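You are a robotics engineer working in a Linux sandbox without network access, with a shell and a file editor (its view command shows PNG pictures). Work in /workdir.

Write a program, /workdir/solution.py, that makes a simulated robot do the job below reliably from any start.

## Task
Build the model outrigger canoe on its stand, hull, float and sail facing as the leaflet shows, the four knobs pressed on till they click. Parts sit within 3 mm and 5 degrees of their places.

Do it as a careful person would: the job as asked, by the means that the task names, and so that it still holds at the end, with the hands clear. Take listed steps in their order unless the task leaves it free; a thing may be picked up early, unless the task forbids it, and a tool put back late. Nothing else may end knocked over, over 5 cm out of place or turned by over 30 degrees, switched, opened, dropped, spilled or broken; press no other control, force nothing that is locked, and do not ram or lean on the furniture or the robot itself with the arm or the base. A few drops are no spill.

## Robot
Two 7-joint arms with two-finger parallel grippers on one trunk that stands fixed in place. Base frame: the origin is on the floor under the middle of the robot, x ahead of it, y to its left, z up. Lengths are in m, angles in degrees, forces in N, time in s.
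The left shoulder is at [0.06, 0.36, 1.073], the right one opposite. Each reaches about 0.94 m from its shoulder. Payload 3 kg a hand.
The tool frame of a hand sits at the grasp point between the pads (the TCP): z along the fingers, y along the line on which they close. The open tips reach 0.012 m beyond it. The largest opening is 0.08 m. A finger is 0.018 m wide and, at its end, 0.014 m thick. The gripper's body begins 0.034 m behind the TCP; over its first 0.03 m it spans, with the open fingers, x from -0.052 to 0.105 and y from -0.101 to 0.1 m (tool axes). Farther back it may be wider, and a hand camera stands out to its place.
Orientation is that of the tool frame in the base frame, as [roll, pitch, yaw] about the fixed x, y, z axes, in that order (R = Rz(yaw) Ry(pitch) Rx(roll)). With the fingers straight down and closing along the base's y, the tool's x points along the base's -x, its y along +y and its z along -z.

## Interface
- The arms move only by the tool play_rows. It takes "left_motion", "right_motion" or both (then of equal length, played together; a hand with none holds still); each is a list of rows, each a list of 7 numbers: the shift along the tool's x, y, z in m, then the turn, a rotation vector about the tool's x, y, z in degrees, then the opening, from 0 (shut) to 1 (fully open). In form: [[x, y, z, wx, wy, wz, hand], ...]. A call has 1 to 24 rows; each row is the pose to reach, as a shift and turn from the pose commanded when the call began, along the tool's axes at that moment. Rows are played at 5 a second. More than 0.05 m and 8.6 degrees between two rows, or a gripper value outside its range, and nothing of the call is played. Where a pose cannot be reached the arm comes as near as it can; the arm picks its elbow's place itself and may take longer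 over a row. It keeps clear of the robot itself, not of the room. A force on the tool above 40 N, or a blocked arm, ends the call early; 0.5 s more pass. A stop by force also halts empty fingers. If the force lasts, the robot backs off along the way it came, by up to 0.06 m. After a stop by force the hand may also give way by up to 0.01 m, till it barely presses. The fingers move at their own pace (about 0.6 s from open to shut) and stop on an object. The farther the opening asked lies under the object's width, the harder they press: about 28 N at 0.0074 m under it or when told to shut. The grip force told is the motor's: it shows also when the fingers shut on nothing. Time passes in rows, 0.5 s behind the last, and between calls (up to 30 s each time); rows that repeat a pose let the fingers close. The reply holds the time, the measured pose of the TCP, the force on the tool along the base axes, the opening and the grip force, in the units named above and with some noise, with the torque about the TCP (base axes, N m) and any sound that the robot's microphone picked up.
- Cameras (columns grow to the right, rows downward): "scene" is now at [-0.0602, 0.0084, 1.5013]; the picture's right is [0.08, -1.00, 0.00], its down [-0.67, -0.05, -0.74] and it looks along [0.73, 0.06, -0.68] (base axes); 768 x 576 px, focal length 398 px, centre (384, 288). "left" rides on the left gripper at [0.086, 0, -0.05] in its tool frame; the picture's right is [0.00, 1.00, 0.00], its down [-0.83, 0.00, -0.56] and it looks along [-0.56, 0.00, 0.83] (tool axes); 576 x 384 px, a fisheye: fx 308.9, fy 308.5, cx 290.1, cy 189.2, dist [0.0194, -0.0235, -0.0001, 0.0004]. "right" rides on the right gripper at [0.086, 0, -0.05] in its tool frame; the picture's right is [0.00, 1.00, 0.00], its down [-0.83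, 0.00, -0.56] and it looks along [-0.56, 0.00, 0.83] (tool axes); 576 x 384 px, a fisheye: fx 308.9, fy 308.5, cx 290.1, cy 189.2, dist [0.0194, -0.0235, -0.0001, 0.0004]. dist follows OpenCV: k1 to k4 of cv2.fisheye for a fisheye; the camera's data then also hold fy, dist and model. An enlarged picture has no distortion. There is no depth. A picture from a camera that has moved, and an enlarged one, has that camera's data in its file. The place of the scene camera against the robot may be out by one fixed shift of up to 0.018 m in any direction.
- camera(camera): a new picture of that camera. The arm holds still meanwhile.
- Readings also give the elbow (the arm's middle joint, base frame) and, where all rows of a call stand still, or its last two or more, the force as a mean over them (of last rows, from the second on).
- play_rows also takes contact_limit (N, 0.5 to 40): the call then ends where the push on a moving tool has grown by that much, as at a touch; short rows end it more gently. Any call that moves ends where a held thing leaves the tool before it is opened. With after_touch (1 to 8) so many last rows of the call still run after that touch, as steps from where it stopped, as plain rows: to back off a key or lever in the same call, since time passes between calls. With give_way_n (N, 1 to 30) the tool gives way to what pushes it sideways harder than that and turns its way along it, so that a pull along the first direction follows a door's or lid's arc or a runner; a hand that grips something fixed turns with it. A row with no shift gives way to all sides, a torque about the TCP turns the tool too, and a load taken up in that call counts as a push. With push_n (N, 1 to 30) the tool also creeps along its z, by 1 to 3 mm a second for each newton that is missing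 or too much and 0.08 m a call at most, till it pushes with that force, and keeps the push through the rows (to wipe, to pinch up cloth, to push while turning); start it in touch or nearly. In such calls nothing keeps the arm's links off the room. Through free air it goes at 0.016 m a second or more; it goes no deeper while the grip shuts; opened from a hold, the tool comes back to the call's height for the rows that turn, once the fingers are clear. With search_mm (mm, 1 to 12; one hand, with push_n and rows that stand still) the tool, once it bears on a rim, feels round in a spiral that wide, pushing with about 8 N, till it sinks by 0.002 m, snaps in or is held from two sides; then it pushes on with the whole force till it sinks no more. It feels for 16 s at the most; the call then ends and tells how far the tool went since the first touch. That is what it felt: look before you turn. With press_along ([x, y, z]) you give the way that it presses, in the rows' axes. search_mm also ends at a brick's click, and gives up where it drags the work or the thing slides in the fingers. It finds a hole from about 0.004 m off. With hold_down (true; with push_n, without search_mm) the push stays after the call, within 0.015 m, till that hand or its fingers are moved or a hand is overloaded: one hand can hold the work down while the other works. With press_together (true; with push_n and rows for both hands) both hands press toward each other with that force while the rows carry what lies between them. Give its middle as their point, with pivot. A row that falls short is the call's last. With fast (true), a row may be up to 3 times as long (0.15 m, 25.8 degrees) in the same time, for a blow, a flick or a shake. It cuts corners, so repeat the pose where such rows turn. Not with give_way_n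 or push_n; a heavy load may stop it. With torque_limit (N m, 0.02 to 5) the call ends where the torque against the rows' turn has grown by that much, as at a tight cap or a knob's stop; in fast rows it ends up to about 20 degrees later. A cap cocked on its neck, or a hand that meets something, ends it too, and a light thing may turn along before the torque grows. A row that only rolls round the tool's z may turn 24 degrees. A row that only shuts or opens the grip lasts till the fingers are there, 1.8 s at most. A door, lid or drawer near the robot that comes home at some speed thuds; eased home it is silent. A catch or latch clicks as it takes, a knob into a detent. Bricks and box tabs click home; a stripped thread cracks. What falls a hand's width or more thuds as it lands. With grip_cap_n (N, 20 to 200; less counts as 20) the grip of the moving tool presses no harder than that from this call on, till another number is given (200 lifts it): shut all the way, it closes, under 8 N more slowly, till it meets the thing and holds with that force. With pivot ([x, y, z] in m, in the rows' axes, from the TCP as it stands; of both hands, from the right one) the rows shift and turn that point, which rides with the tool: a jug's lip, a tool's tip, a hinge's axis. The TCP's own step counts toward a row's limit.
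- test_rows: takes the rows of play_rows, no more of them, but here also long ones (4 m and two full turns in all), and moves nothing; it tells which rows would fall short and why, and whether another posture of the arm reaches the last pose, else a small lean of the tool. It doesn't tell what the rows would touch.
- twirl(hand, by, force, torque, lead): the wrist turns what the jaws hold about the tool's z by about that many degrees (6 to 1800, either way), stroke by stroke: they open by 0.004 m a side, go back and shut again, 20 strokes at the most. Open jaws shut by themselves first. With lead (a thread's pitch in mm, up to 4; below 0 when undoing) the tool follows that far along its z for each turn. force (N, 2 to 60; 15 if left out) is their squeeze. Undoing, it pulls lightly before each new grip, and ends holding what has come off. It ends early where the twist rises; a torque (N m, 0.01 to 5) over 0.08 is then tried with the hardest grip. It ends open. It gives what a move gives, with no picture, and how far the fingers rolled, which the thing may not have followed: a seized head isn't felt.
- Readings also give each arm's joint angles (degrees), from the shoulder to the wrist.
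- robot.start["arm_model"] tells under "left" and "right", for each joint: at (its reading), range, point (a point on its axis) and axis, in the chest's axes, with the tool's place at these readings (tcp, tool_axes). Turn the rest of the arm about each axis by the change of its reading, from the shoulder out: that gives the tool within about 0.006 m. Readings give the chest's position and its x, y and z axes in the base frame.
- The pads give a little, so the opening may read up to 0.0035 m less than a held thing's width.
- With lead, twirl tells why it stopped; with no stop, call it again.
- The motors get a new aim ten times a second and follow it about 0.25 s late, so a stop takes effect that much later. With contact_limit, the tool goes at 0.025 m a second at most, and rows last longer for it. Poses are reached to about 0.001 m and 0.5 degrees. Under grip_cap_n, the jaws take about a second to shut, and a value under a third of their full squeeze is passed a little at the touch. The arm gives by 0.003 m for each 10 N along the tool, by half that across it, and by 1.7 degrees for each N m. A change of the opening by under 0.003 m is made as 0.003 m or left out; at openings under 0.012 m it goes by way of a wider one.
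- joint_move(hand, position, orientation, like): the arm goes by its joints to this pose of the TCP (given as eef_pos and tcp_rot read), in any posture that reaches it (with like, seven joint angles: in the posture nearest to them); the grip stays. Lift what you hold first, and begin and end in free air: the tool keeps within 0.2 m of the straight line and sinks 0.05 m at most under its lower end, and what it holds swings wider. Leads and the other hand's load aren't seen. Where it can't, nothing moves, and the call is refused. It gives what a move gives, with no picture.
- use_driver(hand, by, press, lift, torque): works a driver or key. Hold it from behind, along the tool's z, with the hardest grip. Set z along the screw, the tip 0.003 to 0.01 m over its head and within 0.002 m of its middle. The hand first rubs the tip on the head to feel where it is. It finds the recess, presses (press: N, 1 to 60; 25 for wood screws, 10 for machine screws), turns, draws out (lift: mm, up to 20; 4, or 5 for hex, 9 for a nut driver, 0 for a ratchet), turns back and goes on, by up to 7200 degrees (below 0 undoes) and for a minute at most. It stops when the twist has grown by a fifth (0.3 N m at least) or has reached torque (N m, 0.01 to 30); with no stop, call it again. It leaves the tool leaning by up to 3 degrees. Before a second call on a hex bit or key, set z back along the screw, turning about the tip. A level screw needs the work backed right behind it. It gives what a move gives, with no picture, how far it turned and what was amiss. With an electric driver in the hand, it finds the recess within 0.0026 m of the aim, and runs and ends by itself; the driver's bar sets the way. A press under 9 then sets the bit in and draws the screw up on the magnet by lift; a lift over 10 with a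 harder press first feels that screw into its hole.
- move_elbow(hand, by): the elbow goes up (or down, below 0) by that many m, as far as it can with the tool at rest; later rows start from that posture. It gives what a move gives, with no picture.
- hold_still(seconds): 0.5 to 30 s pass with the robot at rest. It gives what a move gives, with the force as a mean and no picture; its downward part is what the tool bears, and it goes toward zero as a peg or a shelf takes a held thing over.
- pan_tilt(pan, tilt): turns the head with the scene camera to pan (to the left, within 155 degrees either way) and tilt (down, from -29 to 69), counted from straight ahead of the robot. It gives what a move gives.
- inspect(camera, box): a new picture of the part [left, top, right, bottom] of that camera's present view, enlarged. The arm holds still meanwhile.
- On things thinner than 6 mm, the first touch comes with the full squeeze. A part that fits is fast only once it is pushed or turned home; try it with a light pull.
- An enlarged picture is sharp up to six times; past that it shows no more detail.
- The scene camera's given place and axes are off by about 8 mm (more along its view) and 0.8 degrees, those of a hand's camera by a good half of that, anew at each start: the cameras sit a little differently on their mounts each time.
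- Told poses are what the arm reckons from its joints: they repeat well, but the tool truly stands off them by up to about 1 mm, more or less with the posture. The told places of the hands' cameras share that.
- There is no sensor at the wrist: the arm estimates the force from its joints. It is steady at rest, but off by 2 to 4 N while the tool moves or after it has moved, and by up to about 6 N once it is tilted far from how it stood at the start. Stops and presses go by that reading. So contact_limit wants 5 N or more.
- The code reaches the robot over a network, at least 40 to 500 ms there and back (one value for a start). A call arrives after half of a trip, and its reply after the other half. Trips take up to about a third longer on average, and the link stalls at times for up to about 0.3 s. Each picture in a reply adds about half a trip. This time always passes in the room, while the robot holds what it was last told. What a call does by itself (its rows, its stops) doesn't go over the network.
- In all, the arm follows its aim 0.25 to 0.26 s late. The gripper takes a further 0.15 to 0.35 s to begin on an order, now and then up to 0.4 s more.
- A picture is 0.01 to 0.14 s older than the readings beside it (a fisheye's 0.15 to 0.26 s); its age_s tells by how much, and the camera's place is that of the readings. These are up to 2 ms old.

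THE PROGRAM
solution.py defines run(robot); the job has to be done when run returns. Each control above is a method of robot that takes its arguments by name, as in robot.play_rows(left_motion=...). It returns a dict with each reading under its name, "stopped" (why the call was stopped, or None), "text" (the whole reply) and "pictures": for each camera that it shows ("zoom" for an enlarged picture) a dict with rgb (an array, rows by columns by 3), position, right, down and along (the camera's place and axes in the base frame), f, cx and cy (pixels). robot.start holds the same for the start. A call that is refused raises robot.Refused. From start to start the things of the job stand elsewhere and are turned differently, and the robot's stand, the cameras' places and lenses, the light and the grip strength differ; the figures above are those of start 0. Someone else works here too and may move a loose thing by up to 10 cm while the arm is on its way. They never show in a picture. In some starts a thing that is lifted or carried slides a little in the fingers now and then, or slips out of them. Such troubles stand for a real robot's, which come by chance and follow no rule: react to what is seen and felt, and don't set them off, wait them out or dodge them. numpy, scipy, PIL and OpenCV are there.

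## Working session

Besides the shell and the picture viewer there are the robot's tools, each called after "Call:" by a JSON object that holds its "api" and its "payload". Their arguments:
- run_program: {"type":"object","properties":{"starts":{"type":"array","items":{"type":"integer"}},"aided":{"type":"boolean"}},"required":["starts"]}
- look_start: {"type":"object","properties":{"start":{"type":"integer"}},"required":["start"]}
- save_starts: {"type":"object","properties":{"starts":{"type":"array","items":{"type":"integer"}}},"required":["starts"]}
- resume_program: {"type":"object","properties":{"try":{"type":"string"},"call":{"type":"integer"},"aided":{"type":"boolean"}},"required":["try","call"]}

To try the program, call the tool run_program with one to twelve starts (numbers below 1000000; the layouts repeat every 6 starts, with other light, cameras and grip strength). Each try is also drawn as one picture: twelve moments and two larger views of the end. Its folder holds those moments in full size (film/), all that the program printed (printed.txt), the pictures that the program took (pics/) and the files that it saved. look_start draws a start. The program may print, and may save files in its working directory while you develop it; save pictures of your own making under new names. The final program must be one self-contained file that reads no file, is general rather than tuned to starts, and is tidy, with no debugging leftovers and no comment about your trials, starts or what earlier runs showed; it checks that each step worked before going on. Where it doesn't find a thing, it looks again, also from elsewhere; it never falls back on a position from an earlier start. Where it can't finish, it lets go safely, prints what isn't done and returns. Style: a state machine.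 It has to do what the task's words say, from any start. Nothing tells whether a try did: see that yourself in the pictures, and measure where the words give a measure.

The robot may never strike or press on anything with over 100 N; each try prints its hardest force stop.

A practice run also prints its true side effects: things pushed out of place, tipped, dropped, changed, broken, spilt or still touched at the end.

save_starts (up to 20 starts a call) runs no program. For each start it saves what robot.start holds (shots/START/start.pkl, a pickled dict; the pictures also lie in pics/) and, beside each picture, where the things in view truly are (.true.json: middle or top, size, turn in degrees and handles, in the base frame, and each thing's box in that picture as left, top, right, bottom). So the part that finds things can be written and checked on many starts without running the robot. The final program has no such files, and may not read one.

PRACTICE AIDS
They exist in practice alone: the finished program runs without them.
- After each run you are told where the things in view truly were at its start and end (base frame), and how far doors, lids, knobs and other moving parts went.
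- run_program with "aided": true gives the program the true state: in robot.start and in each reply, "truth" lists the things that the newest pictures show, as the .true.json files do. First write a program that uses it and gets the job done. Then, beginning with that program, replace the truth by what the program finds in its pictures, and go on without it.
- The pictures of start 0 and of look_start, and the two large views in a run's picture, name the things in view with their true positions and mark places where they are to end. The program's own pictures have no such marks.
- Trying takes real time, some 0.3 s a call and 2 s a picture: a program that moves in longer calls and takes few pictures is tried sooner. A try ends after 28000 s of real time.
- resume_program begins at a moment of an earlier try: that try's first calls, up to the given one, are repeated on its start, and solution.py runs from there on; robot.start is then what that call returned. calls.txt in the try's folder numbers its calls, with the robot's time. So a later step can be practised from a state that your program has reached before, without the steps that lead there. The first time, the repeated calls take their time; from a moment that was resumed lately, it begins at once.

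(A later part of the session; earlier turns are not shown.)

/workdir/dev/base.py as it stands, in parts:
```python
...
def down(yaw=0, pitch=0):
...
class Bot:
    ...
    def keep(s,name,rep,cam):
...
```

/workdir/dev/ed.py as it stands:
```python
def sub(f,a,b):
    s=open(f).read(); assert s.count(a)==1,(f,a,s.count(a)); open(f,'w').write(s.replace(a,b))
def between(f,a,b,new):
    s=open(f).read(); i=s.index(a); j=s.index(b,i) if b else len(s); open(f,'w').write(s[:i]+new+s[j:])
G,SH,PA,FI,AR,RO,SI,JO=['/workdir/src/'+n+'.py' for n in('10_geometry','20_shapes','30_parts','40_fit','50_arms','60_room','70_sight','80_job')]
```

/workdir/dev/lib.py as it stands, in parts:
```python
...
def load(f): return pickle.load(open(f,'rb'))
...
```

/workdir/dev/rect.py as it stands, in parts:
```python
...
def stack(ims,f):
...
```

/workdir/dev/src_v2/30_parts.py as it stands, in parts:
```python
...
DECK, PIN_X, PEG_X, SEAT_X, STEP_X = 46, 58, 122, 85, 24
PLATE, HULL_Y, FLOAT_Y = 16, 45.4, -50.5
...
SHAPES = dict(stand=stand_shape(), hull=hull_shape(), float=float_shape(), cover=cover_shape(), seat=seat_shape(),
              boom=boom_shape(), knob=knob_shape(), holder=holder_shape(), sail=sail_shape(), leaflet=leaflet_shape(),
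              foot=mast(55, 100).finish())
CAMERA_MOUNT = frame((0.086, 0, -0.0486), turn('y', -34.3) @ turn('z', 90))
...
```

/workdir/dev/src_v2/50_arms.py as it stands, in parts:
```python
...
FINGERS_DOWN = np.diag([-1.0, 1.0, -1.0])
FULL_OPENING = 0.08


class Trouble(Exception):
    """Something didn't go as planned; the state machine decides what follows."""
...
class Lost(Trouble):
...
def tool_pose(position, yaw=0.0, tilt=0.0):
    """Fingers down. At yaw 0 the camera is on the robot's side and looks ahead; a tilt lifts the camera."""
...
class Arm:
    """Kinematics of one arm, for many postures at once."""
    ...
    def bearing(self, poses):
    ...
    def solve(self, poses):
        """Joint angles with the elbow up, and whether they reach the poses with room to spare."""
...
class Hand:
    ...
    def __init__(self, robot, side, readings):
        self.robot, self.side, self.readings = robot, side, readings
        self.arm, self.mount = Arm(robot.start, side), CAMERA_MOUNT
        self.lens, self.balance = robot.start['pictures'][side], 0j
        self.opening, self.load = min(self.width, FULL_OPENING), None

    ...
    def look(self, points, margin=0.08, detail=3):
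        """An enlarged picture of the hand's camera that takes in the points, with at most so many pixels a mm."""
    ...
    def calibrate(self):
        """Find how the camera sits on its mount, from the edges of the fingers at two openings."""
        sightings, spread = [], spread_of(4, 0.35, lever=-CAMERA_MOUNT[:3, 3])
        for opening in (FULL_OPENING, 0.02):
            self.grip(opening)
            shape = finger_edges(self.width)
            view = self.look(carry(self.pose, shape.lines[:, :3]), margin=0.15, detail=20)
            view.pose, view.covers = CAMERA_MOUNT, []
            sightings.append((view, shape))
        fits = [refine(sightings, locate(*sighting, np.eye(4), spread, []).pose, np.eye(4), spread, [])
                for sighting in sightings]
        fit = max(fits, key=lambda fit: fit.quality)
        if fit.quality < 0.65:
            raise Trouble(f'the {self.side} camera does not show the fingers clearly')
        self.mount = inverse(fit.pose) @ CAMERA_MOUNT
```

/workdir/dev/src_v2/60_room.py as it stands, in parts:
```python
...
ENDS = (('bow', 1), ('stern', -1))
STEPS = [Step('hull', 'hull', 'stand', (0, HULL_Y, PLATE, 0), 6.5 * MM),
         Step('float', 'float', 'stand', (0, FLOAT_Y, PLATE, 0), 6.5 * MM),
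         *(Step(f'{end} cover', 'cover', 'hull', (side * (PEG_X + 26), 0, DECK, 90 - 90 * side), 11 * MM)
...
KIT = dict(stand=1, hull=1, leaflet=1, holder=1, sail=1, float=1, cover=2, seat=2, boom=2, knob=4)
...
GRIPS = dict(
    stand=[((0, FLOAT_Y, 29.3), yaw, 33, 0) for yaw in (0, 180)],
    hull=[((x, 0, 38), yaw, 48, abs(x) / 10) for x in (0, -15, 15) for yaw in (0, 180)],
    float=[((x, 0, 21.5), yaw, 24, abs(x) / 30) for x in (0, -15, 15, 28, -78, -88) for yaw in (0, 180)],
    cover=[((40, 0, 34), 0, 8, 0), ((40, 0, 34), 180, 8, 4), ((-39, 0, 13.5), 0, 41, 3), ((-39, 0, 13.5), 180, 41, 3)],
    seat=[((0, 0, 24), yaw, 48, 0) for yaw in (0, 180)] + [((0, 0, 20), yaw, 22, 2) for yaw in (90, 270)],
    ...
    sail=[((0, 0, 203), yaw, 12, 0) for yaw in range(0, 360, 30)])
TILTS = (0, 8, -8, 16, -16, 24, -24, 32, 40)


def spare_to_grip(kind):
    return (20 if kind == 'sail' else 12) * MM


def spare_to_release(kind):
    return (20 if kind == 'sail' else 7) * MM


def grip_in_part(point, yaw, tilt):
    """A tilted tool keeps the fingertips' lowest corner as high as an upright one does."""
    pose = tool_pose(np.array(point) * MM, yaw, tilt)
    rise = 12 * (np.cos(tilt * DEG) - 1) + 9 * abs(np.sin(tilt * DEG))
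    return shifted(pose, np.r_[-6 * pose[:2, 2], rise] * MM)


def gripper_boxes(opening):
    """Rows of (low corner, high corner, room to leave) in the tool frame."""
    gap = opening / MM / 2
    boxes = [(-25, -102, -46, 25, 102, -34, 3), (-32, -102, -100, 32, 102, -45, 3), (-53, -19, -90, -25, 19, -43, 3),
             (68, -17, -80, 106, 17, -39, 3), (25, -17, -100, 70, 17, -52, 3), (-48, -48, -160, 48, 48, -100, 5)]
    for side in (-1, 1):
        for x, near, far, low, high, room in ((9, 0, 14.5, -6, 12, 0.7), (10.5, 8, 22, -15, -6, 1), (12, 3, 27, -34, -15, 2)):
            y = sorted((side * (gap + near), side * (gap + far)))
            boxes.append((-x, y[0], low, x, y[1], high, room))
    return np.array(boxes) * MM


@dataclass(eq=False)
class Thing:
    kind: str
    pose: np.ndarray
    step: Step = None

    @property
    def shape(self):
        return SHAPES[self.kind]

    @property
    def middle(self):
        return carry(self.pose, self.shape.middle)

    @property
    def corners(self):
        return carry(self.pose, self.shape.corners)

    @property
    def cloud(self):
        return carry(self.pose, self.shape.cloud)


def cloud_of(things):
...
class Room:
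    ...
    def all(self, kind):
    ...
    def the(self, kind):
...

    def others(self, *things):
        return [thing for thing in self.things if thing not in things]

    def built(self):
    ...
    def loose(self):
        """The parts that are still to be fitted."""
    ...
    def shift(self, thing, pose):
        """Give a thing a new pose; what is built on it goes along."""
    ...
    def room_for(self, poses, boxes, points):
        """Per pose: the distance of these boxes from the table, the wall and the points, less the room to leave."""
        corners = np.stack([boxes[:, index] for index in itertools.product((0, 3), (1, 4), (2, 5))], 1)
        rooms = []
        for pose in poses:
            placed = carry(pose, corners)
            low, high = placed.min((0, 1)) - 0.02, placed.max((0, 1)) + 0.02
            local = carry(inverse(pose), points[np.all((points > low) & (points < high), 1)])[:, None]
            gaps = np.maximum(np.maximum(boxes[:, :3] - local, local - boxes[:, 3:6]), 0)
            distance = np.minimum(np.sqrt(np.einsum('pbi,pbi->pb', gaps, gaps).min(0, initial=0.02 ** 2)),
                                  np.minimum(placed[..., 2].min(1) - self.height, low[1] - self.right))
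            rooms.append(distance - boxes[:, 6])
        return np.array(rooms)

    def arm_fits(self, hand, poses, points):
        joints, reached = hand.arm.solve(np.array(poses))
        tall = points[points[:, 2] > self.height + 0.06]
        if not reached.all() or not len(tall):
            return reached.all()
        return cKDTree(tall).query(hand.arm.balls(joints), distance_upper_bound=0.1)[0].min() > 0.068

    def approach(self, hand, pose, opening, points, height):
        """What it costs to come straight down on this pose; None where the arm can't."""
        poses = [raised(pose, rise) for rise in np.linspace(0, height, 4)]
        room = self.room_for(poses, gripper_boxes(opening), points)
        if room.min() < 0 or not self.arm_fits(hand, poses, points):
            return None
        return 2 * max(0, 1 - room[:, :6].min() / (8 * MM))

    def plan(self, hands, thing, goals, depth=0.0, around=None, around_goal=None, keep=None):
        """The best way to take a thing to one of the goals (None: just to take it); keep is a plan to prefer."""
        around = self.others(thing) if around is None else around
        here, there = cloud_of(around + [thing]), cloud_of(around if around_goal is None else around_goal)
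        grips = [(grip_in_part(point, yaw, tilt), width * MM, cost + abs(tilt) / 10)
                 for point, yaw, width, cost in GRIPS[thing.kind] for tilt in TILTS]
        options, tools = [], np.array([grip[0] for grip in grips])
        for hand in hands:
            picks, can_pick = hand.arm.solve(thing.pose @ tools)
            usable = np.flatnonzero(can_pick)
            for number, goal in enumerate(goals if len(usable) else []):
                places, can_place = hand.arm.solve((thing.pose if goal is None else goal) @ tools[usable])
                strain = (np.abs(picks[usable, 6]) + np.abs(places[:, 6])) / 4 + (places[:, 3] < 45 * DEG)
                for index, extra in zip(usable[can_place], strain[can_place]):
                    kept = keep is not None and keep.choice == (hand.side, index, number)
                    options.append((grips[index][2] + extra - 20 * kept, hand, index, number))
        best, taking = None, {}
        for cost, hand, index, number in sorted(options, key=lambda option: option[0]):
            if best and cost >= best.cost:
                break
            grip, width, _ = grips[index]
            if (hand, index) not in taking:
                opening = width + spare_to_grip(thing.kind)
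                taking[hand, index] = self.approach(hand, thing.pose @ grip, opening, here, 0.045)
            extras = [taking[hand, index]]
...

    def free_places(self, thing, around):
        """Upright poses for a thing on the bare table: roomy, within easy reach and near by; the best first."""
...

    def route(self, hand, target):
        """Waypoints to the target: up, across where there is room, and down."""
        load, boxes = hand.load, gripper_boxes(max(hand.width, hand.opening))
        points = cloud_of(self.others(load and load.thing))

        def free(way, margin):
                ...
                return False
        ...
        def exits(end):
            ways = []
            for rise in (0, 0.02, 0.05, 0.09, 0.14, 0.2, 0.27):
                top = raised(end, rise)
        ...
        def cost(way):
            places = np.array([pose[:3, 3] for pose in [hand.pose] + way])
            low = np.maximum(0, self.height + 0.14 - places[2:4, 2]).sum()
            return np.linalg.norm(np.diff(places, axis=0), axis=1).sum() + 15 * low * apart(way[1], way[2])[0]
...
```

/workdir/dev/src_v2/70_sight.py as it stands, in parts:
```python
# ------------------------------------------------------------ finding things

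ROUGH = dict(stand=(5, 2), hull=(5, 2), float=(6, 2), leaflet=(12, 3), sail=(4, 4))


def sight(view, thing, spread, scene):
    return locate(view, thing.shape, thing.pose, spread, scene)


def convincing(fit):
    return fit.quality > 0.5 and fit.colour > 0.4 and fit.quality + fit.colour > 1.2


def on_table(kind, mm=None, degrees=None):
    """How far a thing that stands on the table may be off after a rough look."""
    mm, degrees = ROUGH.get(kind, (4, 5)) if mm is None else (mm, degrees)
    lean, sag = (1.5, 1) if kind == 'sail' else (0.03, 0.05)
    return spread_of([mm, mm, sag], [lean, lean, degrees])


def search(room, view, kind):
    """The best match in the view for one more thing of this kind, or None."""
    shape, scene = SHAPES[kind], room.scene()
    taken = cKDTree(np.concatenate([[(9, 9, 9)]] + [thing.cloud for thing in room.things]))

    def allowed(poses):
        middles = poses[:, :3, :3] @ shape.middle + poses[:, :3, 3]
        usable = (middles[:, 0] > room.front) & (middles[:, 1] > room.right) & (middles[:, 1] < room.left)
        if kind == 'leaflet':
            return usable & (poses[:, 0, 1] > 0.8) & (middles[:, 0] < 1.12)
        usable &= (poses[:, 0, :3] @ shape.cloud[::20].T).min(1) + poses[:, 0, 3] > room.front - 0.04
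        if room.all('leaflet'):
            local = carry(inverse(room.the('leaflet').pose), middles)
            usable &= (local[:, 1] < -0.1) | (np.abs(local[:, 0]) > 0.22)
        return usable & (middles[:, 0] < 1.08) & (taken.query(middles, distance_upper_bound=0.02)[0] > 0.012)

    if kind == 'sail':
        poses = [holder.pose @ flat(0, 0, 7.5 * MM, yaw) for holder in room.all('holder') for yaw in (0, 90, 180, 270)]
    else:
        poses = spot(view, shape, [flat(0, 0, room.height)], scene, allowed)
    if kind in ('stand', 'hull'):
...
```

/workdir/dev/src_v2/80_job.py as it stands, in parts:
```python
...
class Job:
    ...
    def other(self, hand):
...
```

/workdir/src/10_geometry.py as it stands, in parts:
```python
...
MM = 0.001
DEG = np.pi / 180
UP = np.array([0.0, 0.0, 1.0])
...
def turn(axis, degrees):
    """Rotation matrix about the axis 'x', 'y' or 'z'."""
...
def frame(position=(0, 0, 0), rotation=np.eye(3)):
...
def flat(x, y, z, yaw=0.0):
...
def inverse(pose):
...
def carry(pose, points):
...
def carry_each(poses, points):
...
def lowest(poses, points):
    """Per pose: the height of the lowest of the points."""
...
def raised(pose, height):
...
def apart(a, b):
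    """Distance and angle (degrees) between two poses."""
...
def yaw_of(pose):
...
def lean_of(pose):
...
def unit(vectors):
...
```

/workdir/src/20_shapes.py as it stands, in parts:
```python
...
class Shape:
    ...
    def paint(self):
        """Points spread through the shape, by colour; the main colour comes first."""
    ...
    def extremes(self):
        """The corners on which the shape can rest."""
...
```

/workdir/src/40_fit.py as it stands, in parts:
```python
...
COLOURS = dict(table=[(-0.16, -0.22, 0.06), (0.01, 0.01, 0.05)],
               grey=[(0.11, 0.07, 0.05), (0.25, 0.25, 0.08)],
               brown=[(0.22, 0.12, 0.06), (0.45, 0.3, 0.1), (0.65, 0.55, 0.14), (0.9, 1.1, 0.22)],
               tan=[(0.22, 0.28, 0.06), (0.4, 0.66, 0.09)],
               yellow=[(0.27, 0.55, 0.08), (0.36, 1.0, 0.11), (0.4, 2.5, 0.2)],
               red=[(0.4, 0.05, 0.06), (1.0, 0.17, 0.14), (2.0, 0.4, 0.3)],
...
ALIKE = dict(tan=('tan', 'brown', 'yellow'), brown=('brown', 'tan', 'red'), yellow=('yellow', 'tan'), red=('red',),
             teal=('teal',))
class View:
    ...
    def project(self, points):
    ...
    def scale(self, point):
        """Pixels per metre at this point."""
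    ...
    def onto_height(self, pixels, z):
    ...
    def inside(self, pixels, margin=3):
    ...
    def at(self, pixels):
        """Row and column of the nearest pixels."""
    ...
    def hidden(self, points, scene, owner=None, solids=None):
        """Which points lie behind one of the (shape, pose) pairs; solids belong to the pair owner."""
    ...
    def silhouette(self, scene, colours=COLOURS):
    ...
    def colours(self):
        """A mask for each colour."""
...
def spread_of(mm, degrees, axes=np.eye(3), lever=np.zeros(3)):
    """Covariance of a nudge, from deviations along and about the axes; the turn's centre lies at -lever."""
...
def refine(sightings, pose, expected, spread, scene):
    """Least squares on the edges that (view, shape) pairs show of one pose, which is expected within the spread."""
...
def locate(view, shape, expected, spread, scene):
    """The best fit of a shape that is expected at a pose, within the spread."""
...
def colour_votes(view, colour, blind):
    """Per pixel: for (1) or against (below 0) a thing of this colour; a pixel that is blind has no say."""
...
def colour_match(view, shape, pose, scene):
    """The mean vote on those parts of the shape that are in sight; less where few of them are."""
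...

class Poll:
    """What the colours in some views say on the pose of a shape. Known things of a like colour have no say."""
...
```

```bash
cd /workdir; cat > /tmp/e2.py <<'E'
exec(open('/workdir/dev/ed.py').read())
between(FI,"class Poll:",None,"")
open(SI,'w').write('''# ------------------------------------------------------------ finding things

ROUGH = dict(stand=(5, 2), hull=(5, 2), float=(6, 2), leaflet=(12, 3), sail=(4, 4))
FACES = [frame(rotation=turn(axis, degrees))
         for axis, degrees in (('x', 0), ('x', 90), ('x', -90), ('x', 180), ('y', 90), ('y', -90))]


def sight(view, thing, spread, scene):
    return locate(view, thing.shape, thing.pose, spread, scene)


def convincing(fit):
    return fit.quality > 0.5 and fit.colour > 0.4 and fit.quality + fit.colour > 1.2


def rank(fit):
    return fit.merit + 0.5 * fit.colour + 0.1 * np.log(fit.points + 1)


def on_table(kind, mm=None, degrees=None):
    """How far a thing that stands on the table may be off after a rough look."""
    mm, degrees = ROUGH.get(kind, (4, 5)) if mm is None else (mm, degrees)
    lean, sag = (1.5, 1) if kind == 'sail' else (0.03, 0.05)
    return spread_of([mm, mm, sag], [lean, lean, degrees])


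def anyhow(thing, mm):
    """How far a thing that lies anyhow may be off: it rolls most easily about its long axis."""
    shape, axes = thing.shape, thing.pose[:3, :3]
    variance = shape.cloud.var(0)
    degrees = np.minimum(mm * MM / np.sqrt(variance.sum() - variance) / DEG, 12)
    return spread_of(mm, degrees, axes, -axes @ shape.cloud.mean(0))


def leeway(thing, closely=False):
    if thing.astray:
        return anyhow(thing, 0.7 if closely else 1.5)
    return on_table(thing.kind, 1, 1) if closely else on_table(thing.kind)


class Poll:
    """What the colours in some views say on the pose of one more thing of a kind, upright or tumbled."""

    def __init__(self, room, views, kind, tumbled):
        self.room, self.views, self.kind, self.tumbled = room, views, kind, tumbled
        self.shape, self.random = SHAPES[kind], np.random.default_rng(0)
        self.body, self.taken = self.shape.paint[0][1], cKDTree(np.r_[cloud_of(room.things), [(9, 9, 9)]])
        self.votes = [[self._votes(view, colour) for colour, _ in self.shape.paint] for view in views]

    def _votes(self, view, colour):
        """Known things have no say; where a thing may lie on them, only those of a like colour have none."""
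        known = view.silhouette(self.room.scene(), ALIKE[colour] if self.tumbled else COLOURS)
        fringe = 3 + 2 * int(1.5 * MM * view.scale(view.onto_height(view.centre, self.room.height)[0]))
        blind = cv2.dilate(known | view.silhouette(view.covers), np.ones((fringe, fringe)))
        return colour_votes(view, colour, blind > 0)

    def on_top(self, points, margin=0.0):
        """Which points lie over the table top, in front of the leaflet or beside it."""
        room, (x, y) = self.room, points.T[:2]
        over = (x > room.front - margin) & (x < 1.1 + margin) & (y > room.right - margin) & (y < room.left + margin)
        for leaflet in room.all('leaflet'):
            local = carry(inverse(leaflet.pose), points)
            over &= (local[:, 1] < margin - 0.1) | (np.abs(local[:, 0]) > 0.22)
        return over

    def possible(self, poses):
        middles = carry_each(poses, self.shape.middle[None])[:, 0]
        if self.kind == 'leaflet':
            return self.on_top(middles, 0.02) & (poses[:, 0, 1] > 0.8)
        points = carry_each(poses, self.shape.extremes[::3])
        apart_by = self.taken.query(middles, distance_upper_bound=0.02)[0]
        return (self.on_top(middles) & (points[..., 0].min(1) > self.room.front - 0.04 - 0.06 * self.tumbled)
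                & (points[..., 2].min(1) > self.room.height - 3 * MM) & (apart_by > (4 if self.tumbled else 12) * MM))

    def scores(self, poses):
        """The mean vote on each pose."""
        votes = [vote[view.at(view.project(carry_each(poses, points)))]
                 for view, votes in zip(self.views, self.votes) for (_, points), vote in zip(self.shape.paint, votes)]
        return np.concatenate(votes, 1).mean(1)

    def shaken(self, poses, size):
        """The poses moved at random, so that their points move by about this size."""
        variance, free = self.body.var(0), self.tumbled
        shifts, turns = self.random.normal(size=(2, len(poses), 3))
        turns *= np.minimum(size / np.sqrt(variance.sum() - variance), 0.35)
        turns = np.einsum('nij,nj->ni', poses[:, :3, :3], turns) * (free, free, 1)
        shaken = poses.copy()
        shaken[:, :3, :3] = Rotation.from_rotvec(turns).as_matrix() @ poses[:, :3, :3]
        shaken[:, :3, 3] += size * shifts * (1, 1, free) + (poses - shaken)[:, :3, :3] @ self.body.mean(0)
        return shaken

    def trials(self, face, count):
        """Poses on this face that put some point of the shape on a pixel of its colour."""
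        random, height, batches = self.random, self.room.height, [np.zeros((0, 4, 4))]
        for view, votes in zip(self.views, self.votes):
            seeds = np.argwhere(votes[0] > 0)[:, ::-1]
            seeds = seeds[self.on_top(view.onto_height(seeds, height), 0.6 if self.kind == 'leaflet' else 0.03)]
            if len(seeds) < 12:
                continue
            poses = np.tile(face, (count, 1, 1))
            poses[:, :3] = Rotation.from_rotvec(np.outer(random.uniform(0, 2 * np.pi, count), UP)).as_matrix() @ face[:3]
            poses = self.shaken(poses, 6 * MM * self.tumbled)
            rise = 0.065 * self.tumbled * random.random(count) ** 3
            poses[:, 2, 3] += height + rise - lowest(poses, self.shape.extremes)
            points = np.einsum('nij,nj->ni', poses[:, :3, :3], random.choice(self.body, count)) + poses[:, :3, 3]
            poses[:, :2, 3] += (view.onto_height(random.choice(seeds, count), points[:, 2:]) - points)[:, :2]
            batches.append(poses)
        return np.concatenate(batches)

    def spot(self, face, count):
        """The best few (score, pose) on about this face, by ever finer random trials."""
        poses, radius = self.trials(face, 11000 // len(self.views)), self.shape.radius
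        sizes = np.geomspace(0.12 * radius, 0.5 * MM, 8) if self.tumbled else np.array([0.12, 0.06, 0.03]) * radius
        for size in [*sizes, 0]:
            poses = poses[self.possible(poses)]
            scores, best = self.scores(poses), []
            marks, left = carry_each(poses, self.body[:8]).reshape(-1, 24), scores.copy()
            while len(best) < (count if not size else 8 if self.tumbled else 24) and left.max(initial=0) > 0:
                best.append(left.argmax())
                left[np.abs(marks - marks[best[-1]]).mean(1) < 0.08 * radius] = 0
            if not size or not best:
                return list(zip(scores[best], poses[best]))
            poses = np.r_[poses[best], self.shaken(np.repeat(poses[best], 2400 // len(best), 0), size)]

    def spots(self, count=3):
        """Rough poses on all the faces on which the thing may rest, the best first."""
        faces = [face for face in FACES if np.ptp(self.shape.corners @ face[2, :3]) < 0.1] if self.tumbled else FACES[:1]
        spots = [spot for face in faces for spot in self.spot(face, count)]
        return [pose for _, pose in sorted(spots, key=lambda spot: -spot[0])]


def search(room, view, kind):
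    """The best match in the view for one more upright thing of this kind, or None."""
    if kind == 'sail':
        poses = [holder.pose @ flat(0, 0, 7.5 * MM, yaw) for holder in room.all('holder') for yaw in (0, 90, 180, 270)]
    else:
        poses = Poll(room, [view], kind, tumbled=False).spots()
    if kind in ('stand', 'hull'):
        poses += [pose @ flat(0, 0, 0, 180) for pose in poses[:1]]
    spread = on_table(kind) if kind == 'sail' else on_table(kind, 3 + 30 * SHAPES[kind].radius, 5)
    fits = [sight(view, Thing(kind, pose), spread, room.scene()) for pose in poses]
    fits = [fit for fit in fits if convincing(fit) or (kind == 'leaflet' and fit.colour > 0.4)]
    return max(fits, key=rank, default=None)


def take_stock(room, views, kinds):
    """Add to the room those missing things of these kinds that the views show upright."""
    for kind in kinds:
        while kind in room.missing():
            fits = [fit for fit in (search(room, view, kind) for view in views) if fit]
            if not fits:
                break
            room.things.append(Thing(kind, max(fits, key=rank).pose))


def confirm(room, views):
    """Follow the stand if it has been moved, and forget the things that the views show to be gone."""
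    stand = room.the('stand')
    for mm, degrees in ((5, 2), (15, 5), (45, 12)):
        fit = max((sight(view, stand, on_table('stand', mm, degrees), room.scene(stand)) for view in views), key=rank)
        if convincing(fit):
            if apart(fit.pose, stand.pose)[0] > 4 * MM:
                room.shift(stand, fit.pose)
            break
    for thing in room.others(*room.built(), *room.all('leaflet')):
        scene, points = room.scene(thing), carry(thing.pose, thing.shape.paint[0][1])
        clear = [view for view in views if np.mean(view.inside(view.project(points)) & ~view.hidden(points, scene)) > 0.6]
        if clear and not any(convincing(sight(view, thing, leeway(thing), scene)) for view in clear):
            room.things.remove(thing)


def leads(room, views, kind):
    """A few points at which the views suggest a missing part."""
    fits = sorted(filter(None, (search(room, view, kind) for view in views)), key=rank, reverse=True)
    poses = [fit.pose for fit in fits] + Poll(room, views, kind, tumbled=True).spots()
    points = []
    for point in (carry(pose, SHAPES[kind].middle) for pose in poses):
        if all(np.linalg.norm((point - other)[:2]) > 0.03 + SHAPES[kind].radius / 2 for other in points):
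            points.append(point)
    return points[:2]


def recognise(room, views, kind):
    """The part of this kind that close views from several sides show, however it lies; or None."""
    shape, scene, fits = SHAPES[kind], room.scene(), []
    for tumbled in (False, True)[kind == 'sail':]:
        for pose in Poll(room, views, kind, tumbled).spots(2):
            for _ in range(2):
                spread = anyhow(Thing(kind, pose), 2) if tumbled else on_table(kind)
                fit = refine([(view, shape) for view in views], pose, pose, spread, scene)
                pose = fit.pose
            fit.colour = np.mean([colour_match(view, shape, pose, scene) for view in views])
            fits.append((fit.merit + 0.03 * (not tumbled), fit))
    merit, fit = max(fits, key=lambda pair: pair[0], default=(0, None))
    if merit < 0.62:
        return None
    if kind == 'boom' and fit.pose[2, 2] < 0:
        fit.pose = fit.pose @ frame(2 * shape.middle, turn('x', 180))
    if lean_of(fit.pose) < 3 and abs(fit.pose[2, 3] - room.height) < 2 * MM and kind != 'sail':
        return Thing(kind, flat(*fit.pose[:2, 3], room.height, yaw_of(fit.pose)))
    return Thing(kind, fit.pose, astray=True)


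def measure_table(room, views):
    """The edges of the table top. The wall stands at its right edge."""
    points = []
    for view in views:
        top = (view.colours['table'] & (view.silhouette(view.covers) == 0)).astype(np.uint8)
        count, labels = cv2.connectedComponents(cv2.morphologyEx(top, cv2.MORPH_OPEN, np.ones((9, 9))))
        patches = [np.argwhere(labels == label)[::5, ::-1] for label in range(1, count)]
        patches = [view.onto_height(patch, room.height) for patch in patches if len(patch) > 1000]
        points += [patch for patch in patches if 0.55 < np.median(patch[:, 0]) < 1.0]
    if not points:
        raise Lost('the table is not in sight')
    points = np.concatenate(points)
    points = points[points[:, 0] < 1.0]
    strips = [[points[np.rint(points[:, axis] / 0.02) == number, 1 - axis] for number in numbers]
              for axis, numbers in ((1, range(-20, 28)), (0, range(29, 45)))]
    along, across = (np.array([(strip.min(), strip.max()) for strip in group if len(strip)]) for group in strips)
    room.front, (room.right, room.left) = np.percentile(along[:, 0], 60), np.median(across, 0)


''')

# ---- room
sub(RO,"(0, HULL_Y, PLATE, 0), 6.5 * MM)","(0, HULL_Y, CRADLE, 0), 6 * MM)")
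sub(RO,"(0, FLOAT_Y, PLATE, 0), 6.5 * MM)","(0, FLOAT_Y, CRADLE, 0), 6 * MM)")
sub(RO,'''TILTS = (0, 8, -8, 16, -16, 24, -24, 32, 40)
''','''TILTS = (0, 8, -8, 16, -16, 24, -24, 32, 40)

# Where a part that lies anyhow can be pinched (mm), the line on which the fingers close, the width and how poor that is.
X, Y, Z = np.eye(3)
PINCHES = dict(
    hull=[((x, 0, 39), Y, 48, abs(x) / 15) for x in (0, -15, 15, -30, 30)] + [((0, 0, 23), Z, 45.5, 0)]
    + [((side * x, 0, 55), X, width, 2) for x, width in ((PIN_X, 6), (PEG_X, 20)) for side in (-1, 1)],
    float=[((x, 0, 19), Y, 24, abs(x) / 40) for x in (0, -25, 25, -78, 78)]
    + [((x, 0, 19), turn('x', roll) @ Y, 23, 2) for x in (-78, 78) for roll in range(20, 180, 20)]
    + [((x, 0, z), X, width, cost) for x in (-PIN_X, PIN_X) for z, width, cost in ((42, 12, 0), (47, 12, 1), (58, 6, 3))],
    cover=[((40, 0, 32), Y, 8, 0), ((-39, 0, 6), Y, 41, 0), ((40, 0, 32), turn('y', 15) @ X, 13.5, 1),
           ((-42, 0, 6), Z, 11.4, 1), ((-4, -11, 6), Z, 11.4, 1), ((-4, 11, 6), Z, 11.4, 1)],
    seat=[((0, 0, 14.5), Y, 48, 0), ((0, 0, 9), Z, 18.3, 0)] + [((0, y, 14.5), X, 22, 0) for y in (0, -15, 15)],
    boom=[((x, 0, 5), line, width, abs(x) / 40) for x in range(-60, 61, 20) for line, width in ((Y, 14), (Z, 9.7))],
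    knob=[((0, 0, 6), turn('z', yaw) @ X, 16, 0) for yaw in range(0, 180, 15)] + [((0, 0, 7.5), Z, 15, 1)],
    sail=[((0, 0, 40), turn('z', yaw) @ X, 12, 0) for yaw in range(0, 180, 20)])
LEANS = np.array([frame(rotation=Rotation.from_rotvec((x, y, 0), degrees=True).as_matrix())
                  for x, y in itertools.product(range(-180, 181, 10), repeat=2) if np.hypot(x, y) <= 180])
''')
sub(RO,'''def gripper_boxes(opening):''','''def grips_on(thing):
    """The grips on a thing, by number: (tool pose in the thing's frame, width, how poor it is)."""
    if not thing.astray:
        return {number: (grip_in_part(point, yaw, tilt), width * MM, cost + abs(tilt) / 10)
                for number, ((point, yaw, width, cost), tilt) in enumerate(itertools.product(GRIPS[thing.kind], TILTS))}
    grips, up = {}, thing.pose[2, :3]
    ways = itertools.product(PINCHES[thing.kind], (-1, 1), range(0, 360, 8), (0, 3, 6))
    for number, ((point, line, width, cost), side, tilt, rise) in enumerate(ways):
        if abs(line @ up) < 0.5:
            across = unit(np.cross(line, (1, 2, 3)))
            along = across * np.cos(tilt * DEG) + np.cross(line, across) * np.sin(tilt * DEG)
            if along @ up < -0.6:
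                grip = frame((point - 4 * along + rise * up) * MM, np.c_[np.cross(side * line, along), side * line, along])
                cost += 4 * abs(line @ up) + (1 + along @ up) + rise / 6
                if thing.kind != 'sail':
                    cost += ways_down(thing, inverse(grip), width * MM)[0][0]
                grips[number] = grip, width * MM, cost
    return grips


def ways_down(thing, in_tool, width):
    """(cost, pose over the origin) to let a load go in: the more upright and the less it falls, the better.

    The sail can't stand by itself, so it is laid down.
    """
    boxes = gripper_boxes(width + spare_to_release(thing.kind))
    poses = LEANS[LEANS[:, 2, :3] @ in_tool[2, :3] < -0.17].copy()
    gripper = carry(inverse(in_tool), corners_of(boxes))
    gripper = ((gripper @ poses[:, 2, :3].T).min(1) - boxes[:, 6:]).min(0) - 0.3 * MM
    part = lowest(poses, thing.shape.extremes)
    poses[:, 2, 3] = -np.minimum(part, gripper)
    lean = np.arccos(poses[:, 2, 2].clip(-1, 1)) / DEG
    costs = np.abs(lean - 90 * (thing.kind == 'sail')) / 10 + (part + poses[:, 2, 3]) / (5 * MM)
    return [(costs[index], poses[index]) for index in np.argsort(costs)[:8]]


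def corners_of(boxes):
    return np.stack([boxes[:, index] for index in itertools.product((0, 3), (1, 4), (2, 5))], 1)


def gripper_boxes(opening):''')
sub(RO,'''class Thing:
    kind: str
    pose: np.ndarray
    step: Step = None
''','''class Thing:
    """A thing is built in once it has a step; it is astray when it doesn't stand upright on the table."""
    kind: str
    pose: np.ndarray
    step: Step = None
    astray: bool = False
''')
sub(RO,'''    def others(self, *things):''','''    def missing(self):
        return [kind for kind, count in KIT.items() if len(self.all(kind)) < count]

    def others(self, *things):''')
sub(RO,'''        corners = np.stack([boxes[:, index] for index in itertools.product((0, 3), (1, 4), (2, 5))], 1)
        rooms = []
''','''        corners, rooms = corners_of(boxes), []
''')
between(RO,"    def arm_fits(","    def approach(",'''    def arm_fits(self, hand, poses, points):
        joints, reached = hand.arm.solve(np.array(poses))
        balls = hand.arm.balls(joints)
        bottom = balls[..., 2].min() - BALL
        if not reached.all() or bottom < self.height:
            return False
        tall = cKDTree(np.r_[points[points[:, 2] > bottom], [(9, 9, 9)]])
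        return tall.query(balls, distance_upper_bound=0.1)[0].min() > BALL

''')
sub(AR,"FULL_OPENING = 0.08\n","FULL_OPENING = 0.08\nBALL = 0.068\n")
between(RO,"        grips = [(grip_in_part(point, yaw, tilt), width * MM, cost + abs(tilt) / 10)\n                 for point","        best, taking = None, {}",'''        grips, options = grips_on(thing), []
        numbers, tools = np.array(list(grips)), np.array([grip[0] for grip in grips.values()])
        for hand in hands if grips else []:
            picks, can_pick = hand.arm.solve(thing.pose @ tools)
            usable = np.flatnonzero(can_pick)
            for number, goal in enumerate(goals if len(usable) else []):
                places, can_place = hand.arm.solve((thing.pose if goal is None else goal) @ tools[usable])
                strain = (np.abs(picks[usable, 6]) + np.abs(places[:, 6])) / 4 + (places[:, 3] < 45 * DEG)
                for index, extra in zip(numbers[usable[can_place]], strain[can_place]):
                    kept = keep is not None and keep.choice == (hand.side, index, number)
                    options.append((grips[index][2] + extra - 3 * kept, hand, index, number))
''')
between(RO,"    def free_places(","    def route(",'''    def free_places(self, thing, around, rest=np.eye(4)):
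        """Poses for a thing on the bare table: roomy, within easy reach and near by; the best first."""
        points = cloud_of(around)
        low, tall = (cKDTree(np.r_[points[points[:, 2] > self.height + z, :2], [(9, 9)]]) for z in (-1, 0.045))
        grid = itertools.product(np.arange(self.front + 0.05, 0.8, 0.025),
                                 np.arange(self.right + 0.14, self.left - 0.1, 0.025), range(0, 360, 45))
        poses = np.array([flat(x, y, self.height, yaw) for x, y, yaw in grid]) @ rest
        marks = carry_each(poses, thing.shape.cloud[::max(1, len(thing.shape.cloud) // 60)])[..., :2]
        gap, headroom = (tree.query(marks, distance_upper_bound=cap)[0].min(1).clip(0, cap)
                         for tree, cap in ((low, 0.045), (tall, 0.11)))
        scores = gap + 0.3 * headroom - 0.1 * np.linalg.norm(poses[:, :2, 3] - thing.pose[:2, 3], axis=1)
        scores -= 0.1 * np.abs(poses[:, 0, 3] - 0.66) + 0.005 * np.abs(poses[:, 0, 0] * poses[:, 1, 0])
        usable = np.flatnonzero((gap > 0.015) & (marks[..., 0].min(1) > self.front + 0.02))
        return poses[usable[np.argsort(-scores[usable])]]

    def places_for_load(self, hand, places):
        """Those of the places to which the hand can take its load, one by one."""
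        thing, in_tool = hand.load.thing, hand.load.in_tool
        points, opening = cloud_of(self.others(thing)), hand.width + spare_to_release(thing.kind)
        for place in places[hand.arm.solve(places @ inverse(in_tool))[1]][:250] if len(places) else []:
            if self.approach(hand, raised(place, MM) @ inverse(in_tool), opening, points, 0.04) is not None:
                yield place

    def lookouts(self, hand, point, radius):
        """Tool poses from which the hand's camera sees a point closely from several sides."""
        points, poses = cloud_of(self.things), []
        for yaw in np.array([-120, -40, 40, 120]) + hand.arm.bearing(frame(point)) / DEG:
            options = (tool_pose(point, yaw, tilt) @ frame((-0.03, 0, -back - 0.6 * radius))
                       for back in (0.08, 0.13, 0.2) for tilt in (-10, 10, -30, 30))
            poses += itertools.islice((pose for pose in options if self.approach(hand, pose, FULL_OPENING, points, 0.02) == 0), 1)
        return poses

    def cruising_height(self, hand):
        """The tool passes over the loose parts even where they have been moved; a load stays as low as that allows."""
        if not hand.load:
            return self.height + 0.14
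        thing = hand.load.thing
        tops = [other.corners[:, 2].max() for other in self.loose() if other is not thing and other.kind != 'sail']
        return max(tops, default=self.height) + 0.012 + hand.pose[2, 3] - thing.corners[:, 2].min()

''')
sub(RO,"        points = cloud_of(self.others(load and load.thing))\n","        points, level = cloud_of(self.others(load and load.thing)), self.cruising_height(hand)\n")
sub(RO,"self.height + 0.14 - places[2:4, 2]","level - places[2:4, 2]")
sub(RO,"for rise in (0, 0.02, 0.05, 0.09, 0.14, 0.2, 0.27):","for rise in (0, 0.02, 0.04, 0.065, 0.095, 0.14, 0.2, 0.27):")
sub(AR,'''        fit = max(fits, key=lambda fit: fit.quality)
        if fit.quality < 0.65:
            raise Trouble(f'the {self.side} camera does not show the fingers clearly')
        self.mount = inverse(fit.pose) @ CAMERA_MOUNT
''','''        fit = max(fits, key=lambda fit: fit.quality)
        if fit.quality > self.trust:
            self.mount, self.trust = inverse(fit.pose) @ CAMERA_MOUNT, fit.quality
''')
sub(AR,"self.arm, self.mount = Arm(robot.start, side), CAMERA_MOUNT","self.arm, self.mount, self.trust = Arm(robot.start, side), CAMERA_MOUNT, 0.4")
E
python3 /tmp/e2.py; tail -c 300 src/40_fit.py; tail -c 200 src/60_room.py
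```

```text
ur, points in shape.paint:
        points = carry(pose, points)
        pixels = view.project(points)
        seen = view.inside(pixels) & ~view.hidden(points, scene)
        votes += list(colour_votes(view, colour, [])[view.at(pixels[seen])])
    return float(np.sum(votes)) / max(len(votes), 35)


08):
            for way in sorted(ways, key=cost):
                if free(way[1:3], margin):
                    return way
        raise Trouble(f'there is no free way for the {hand.side} hand')
```

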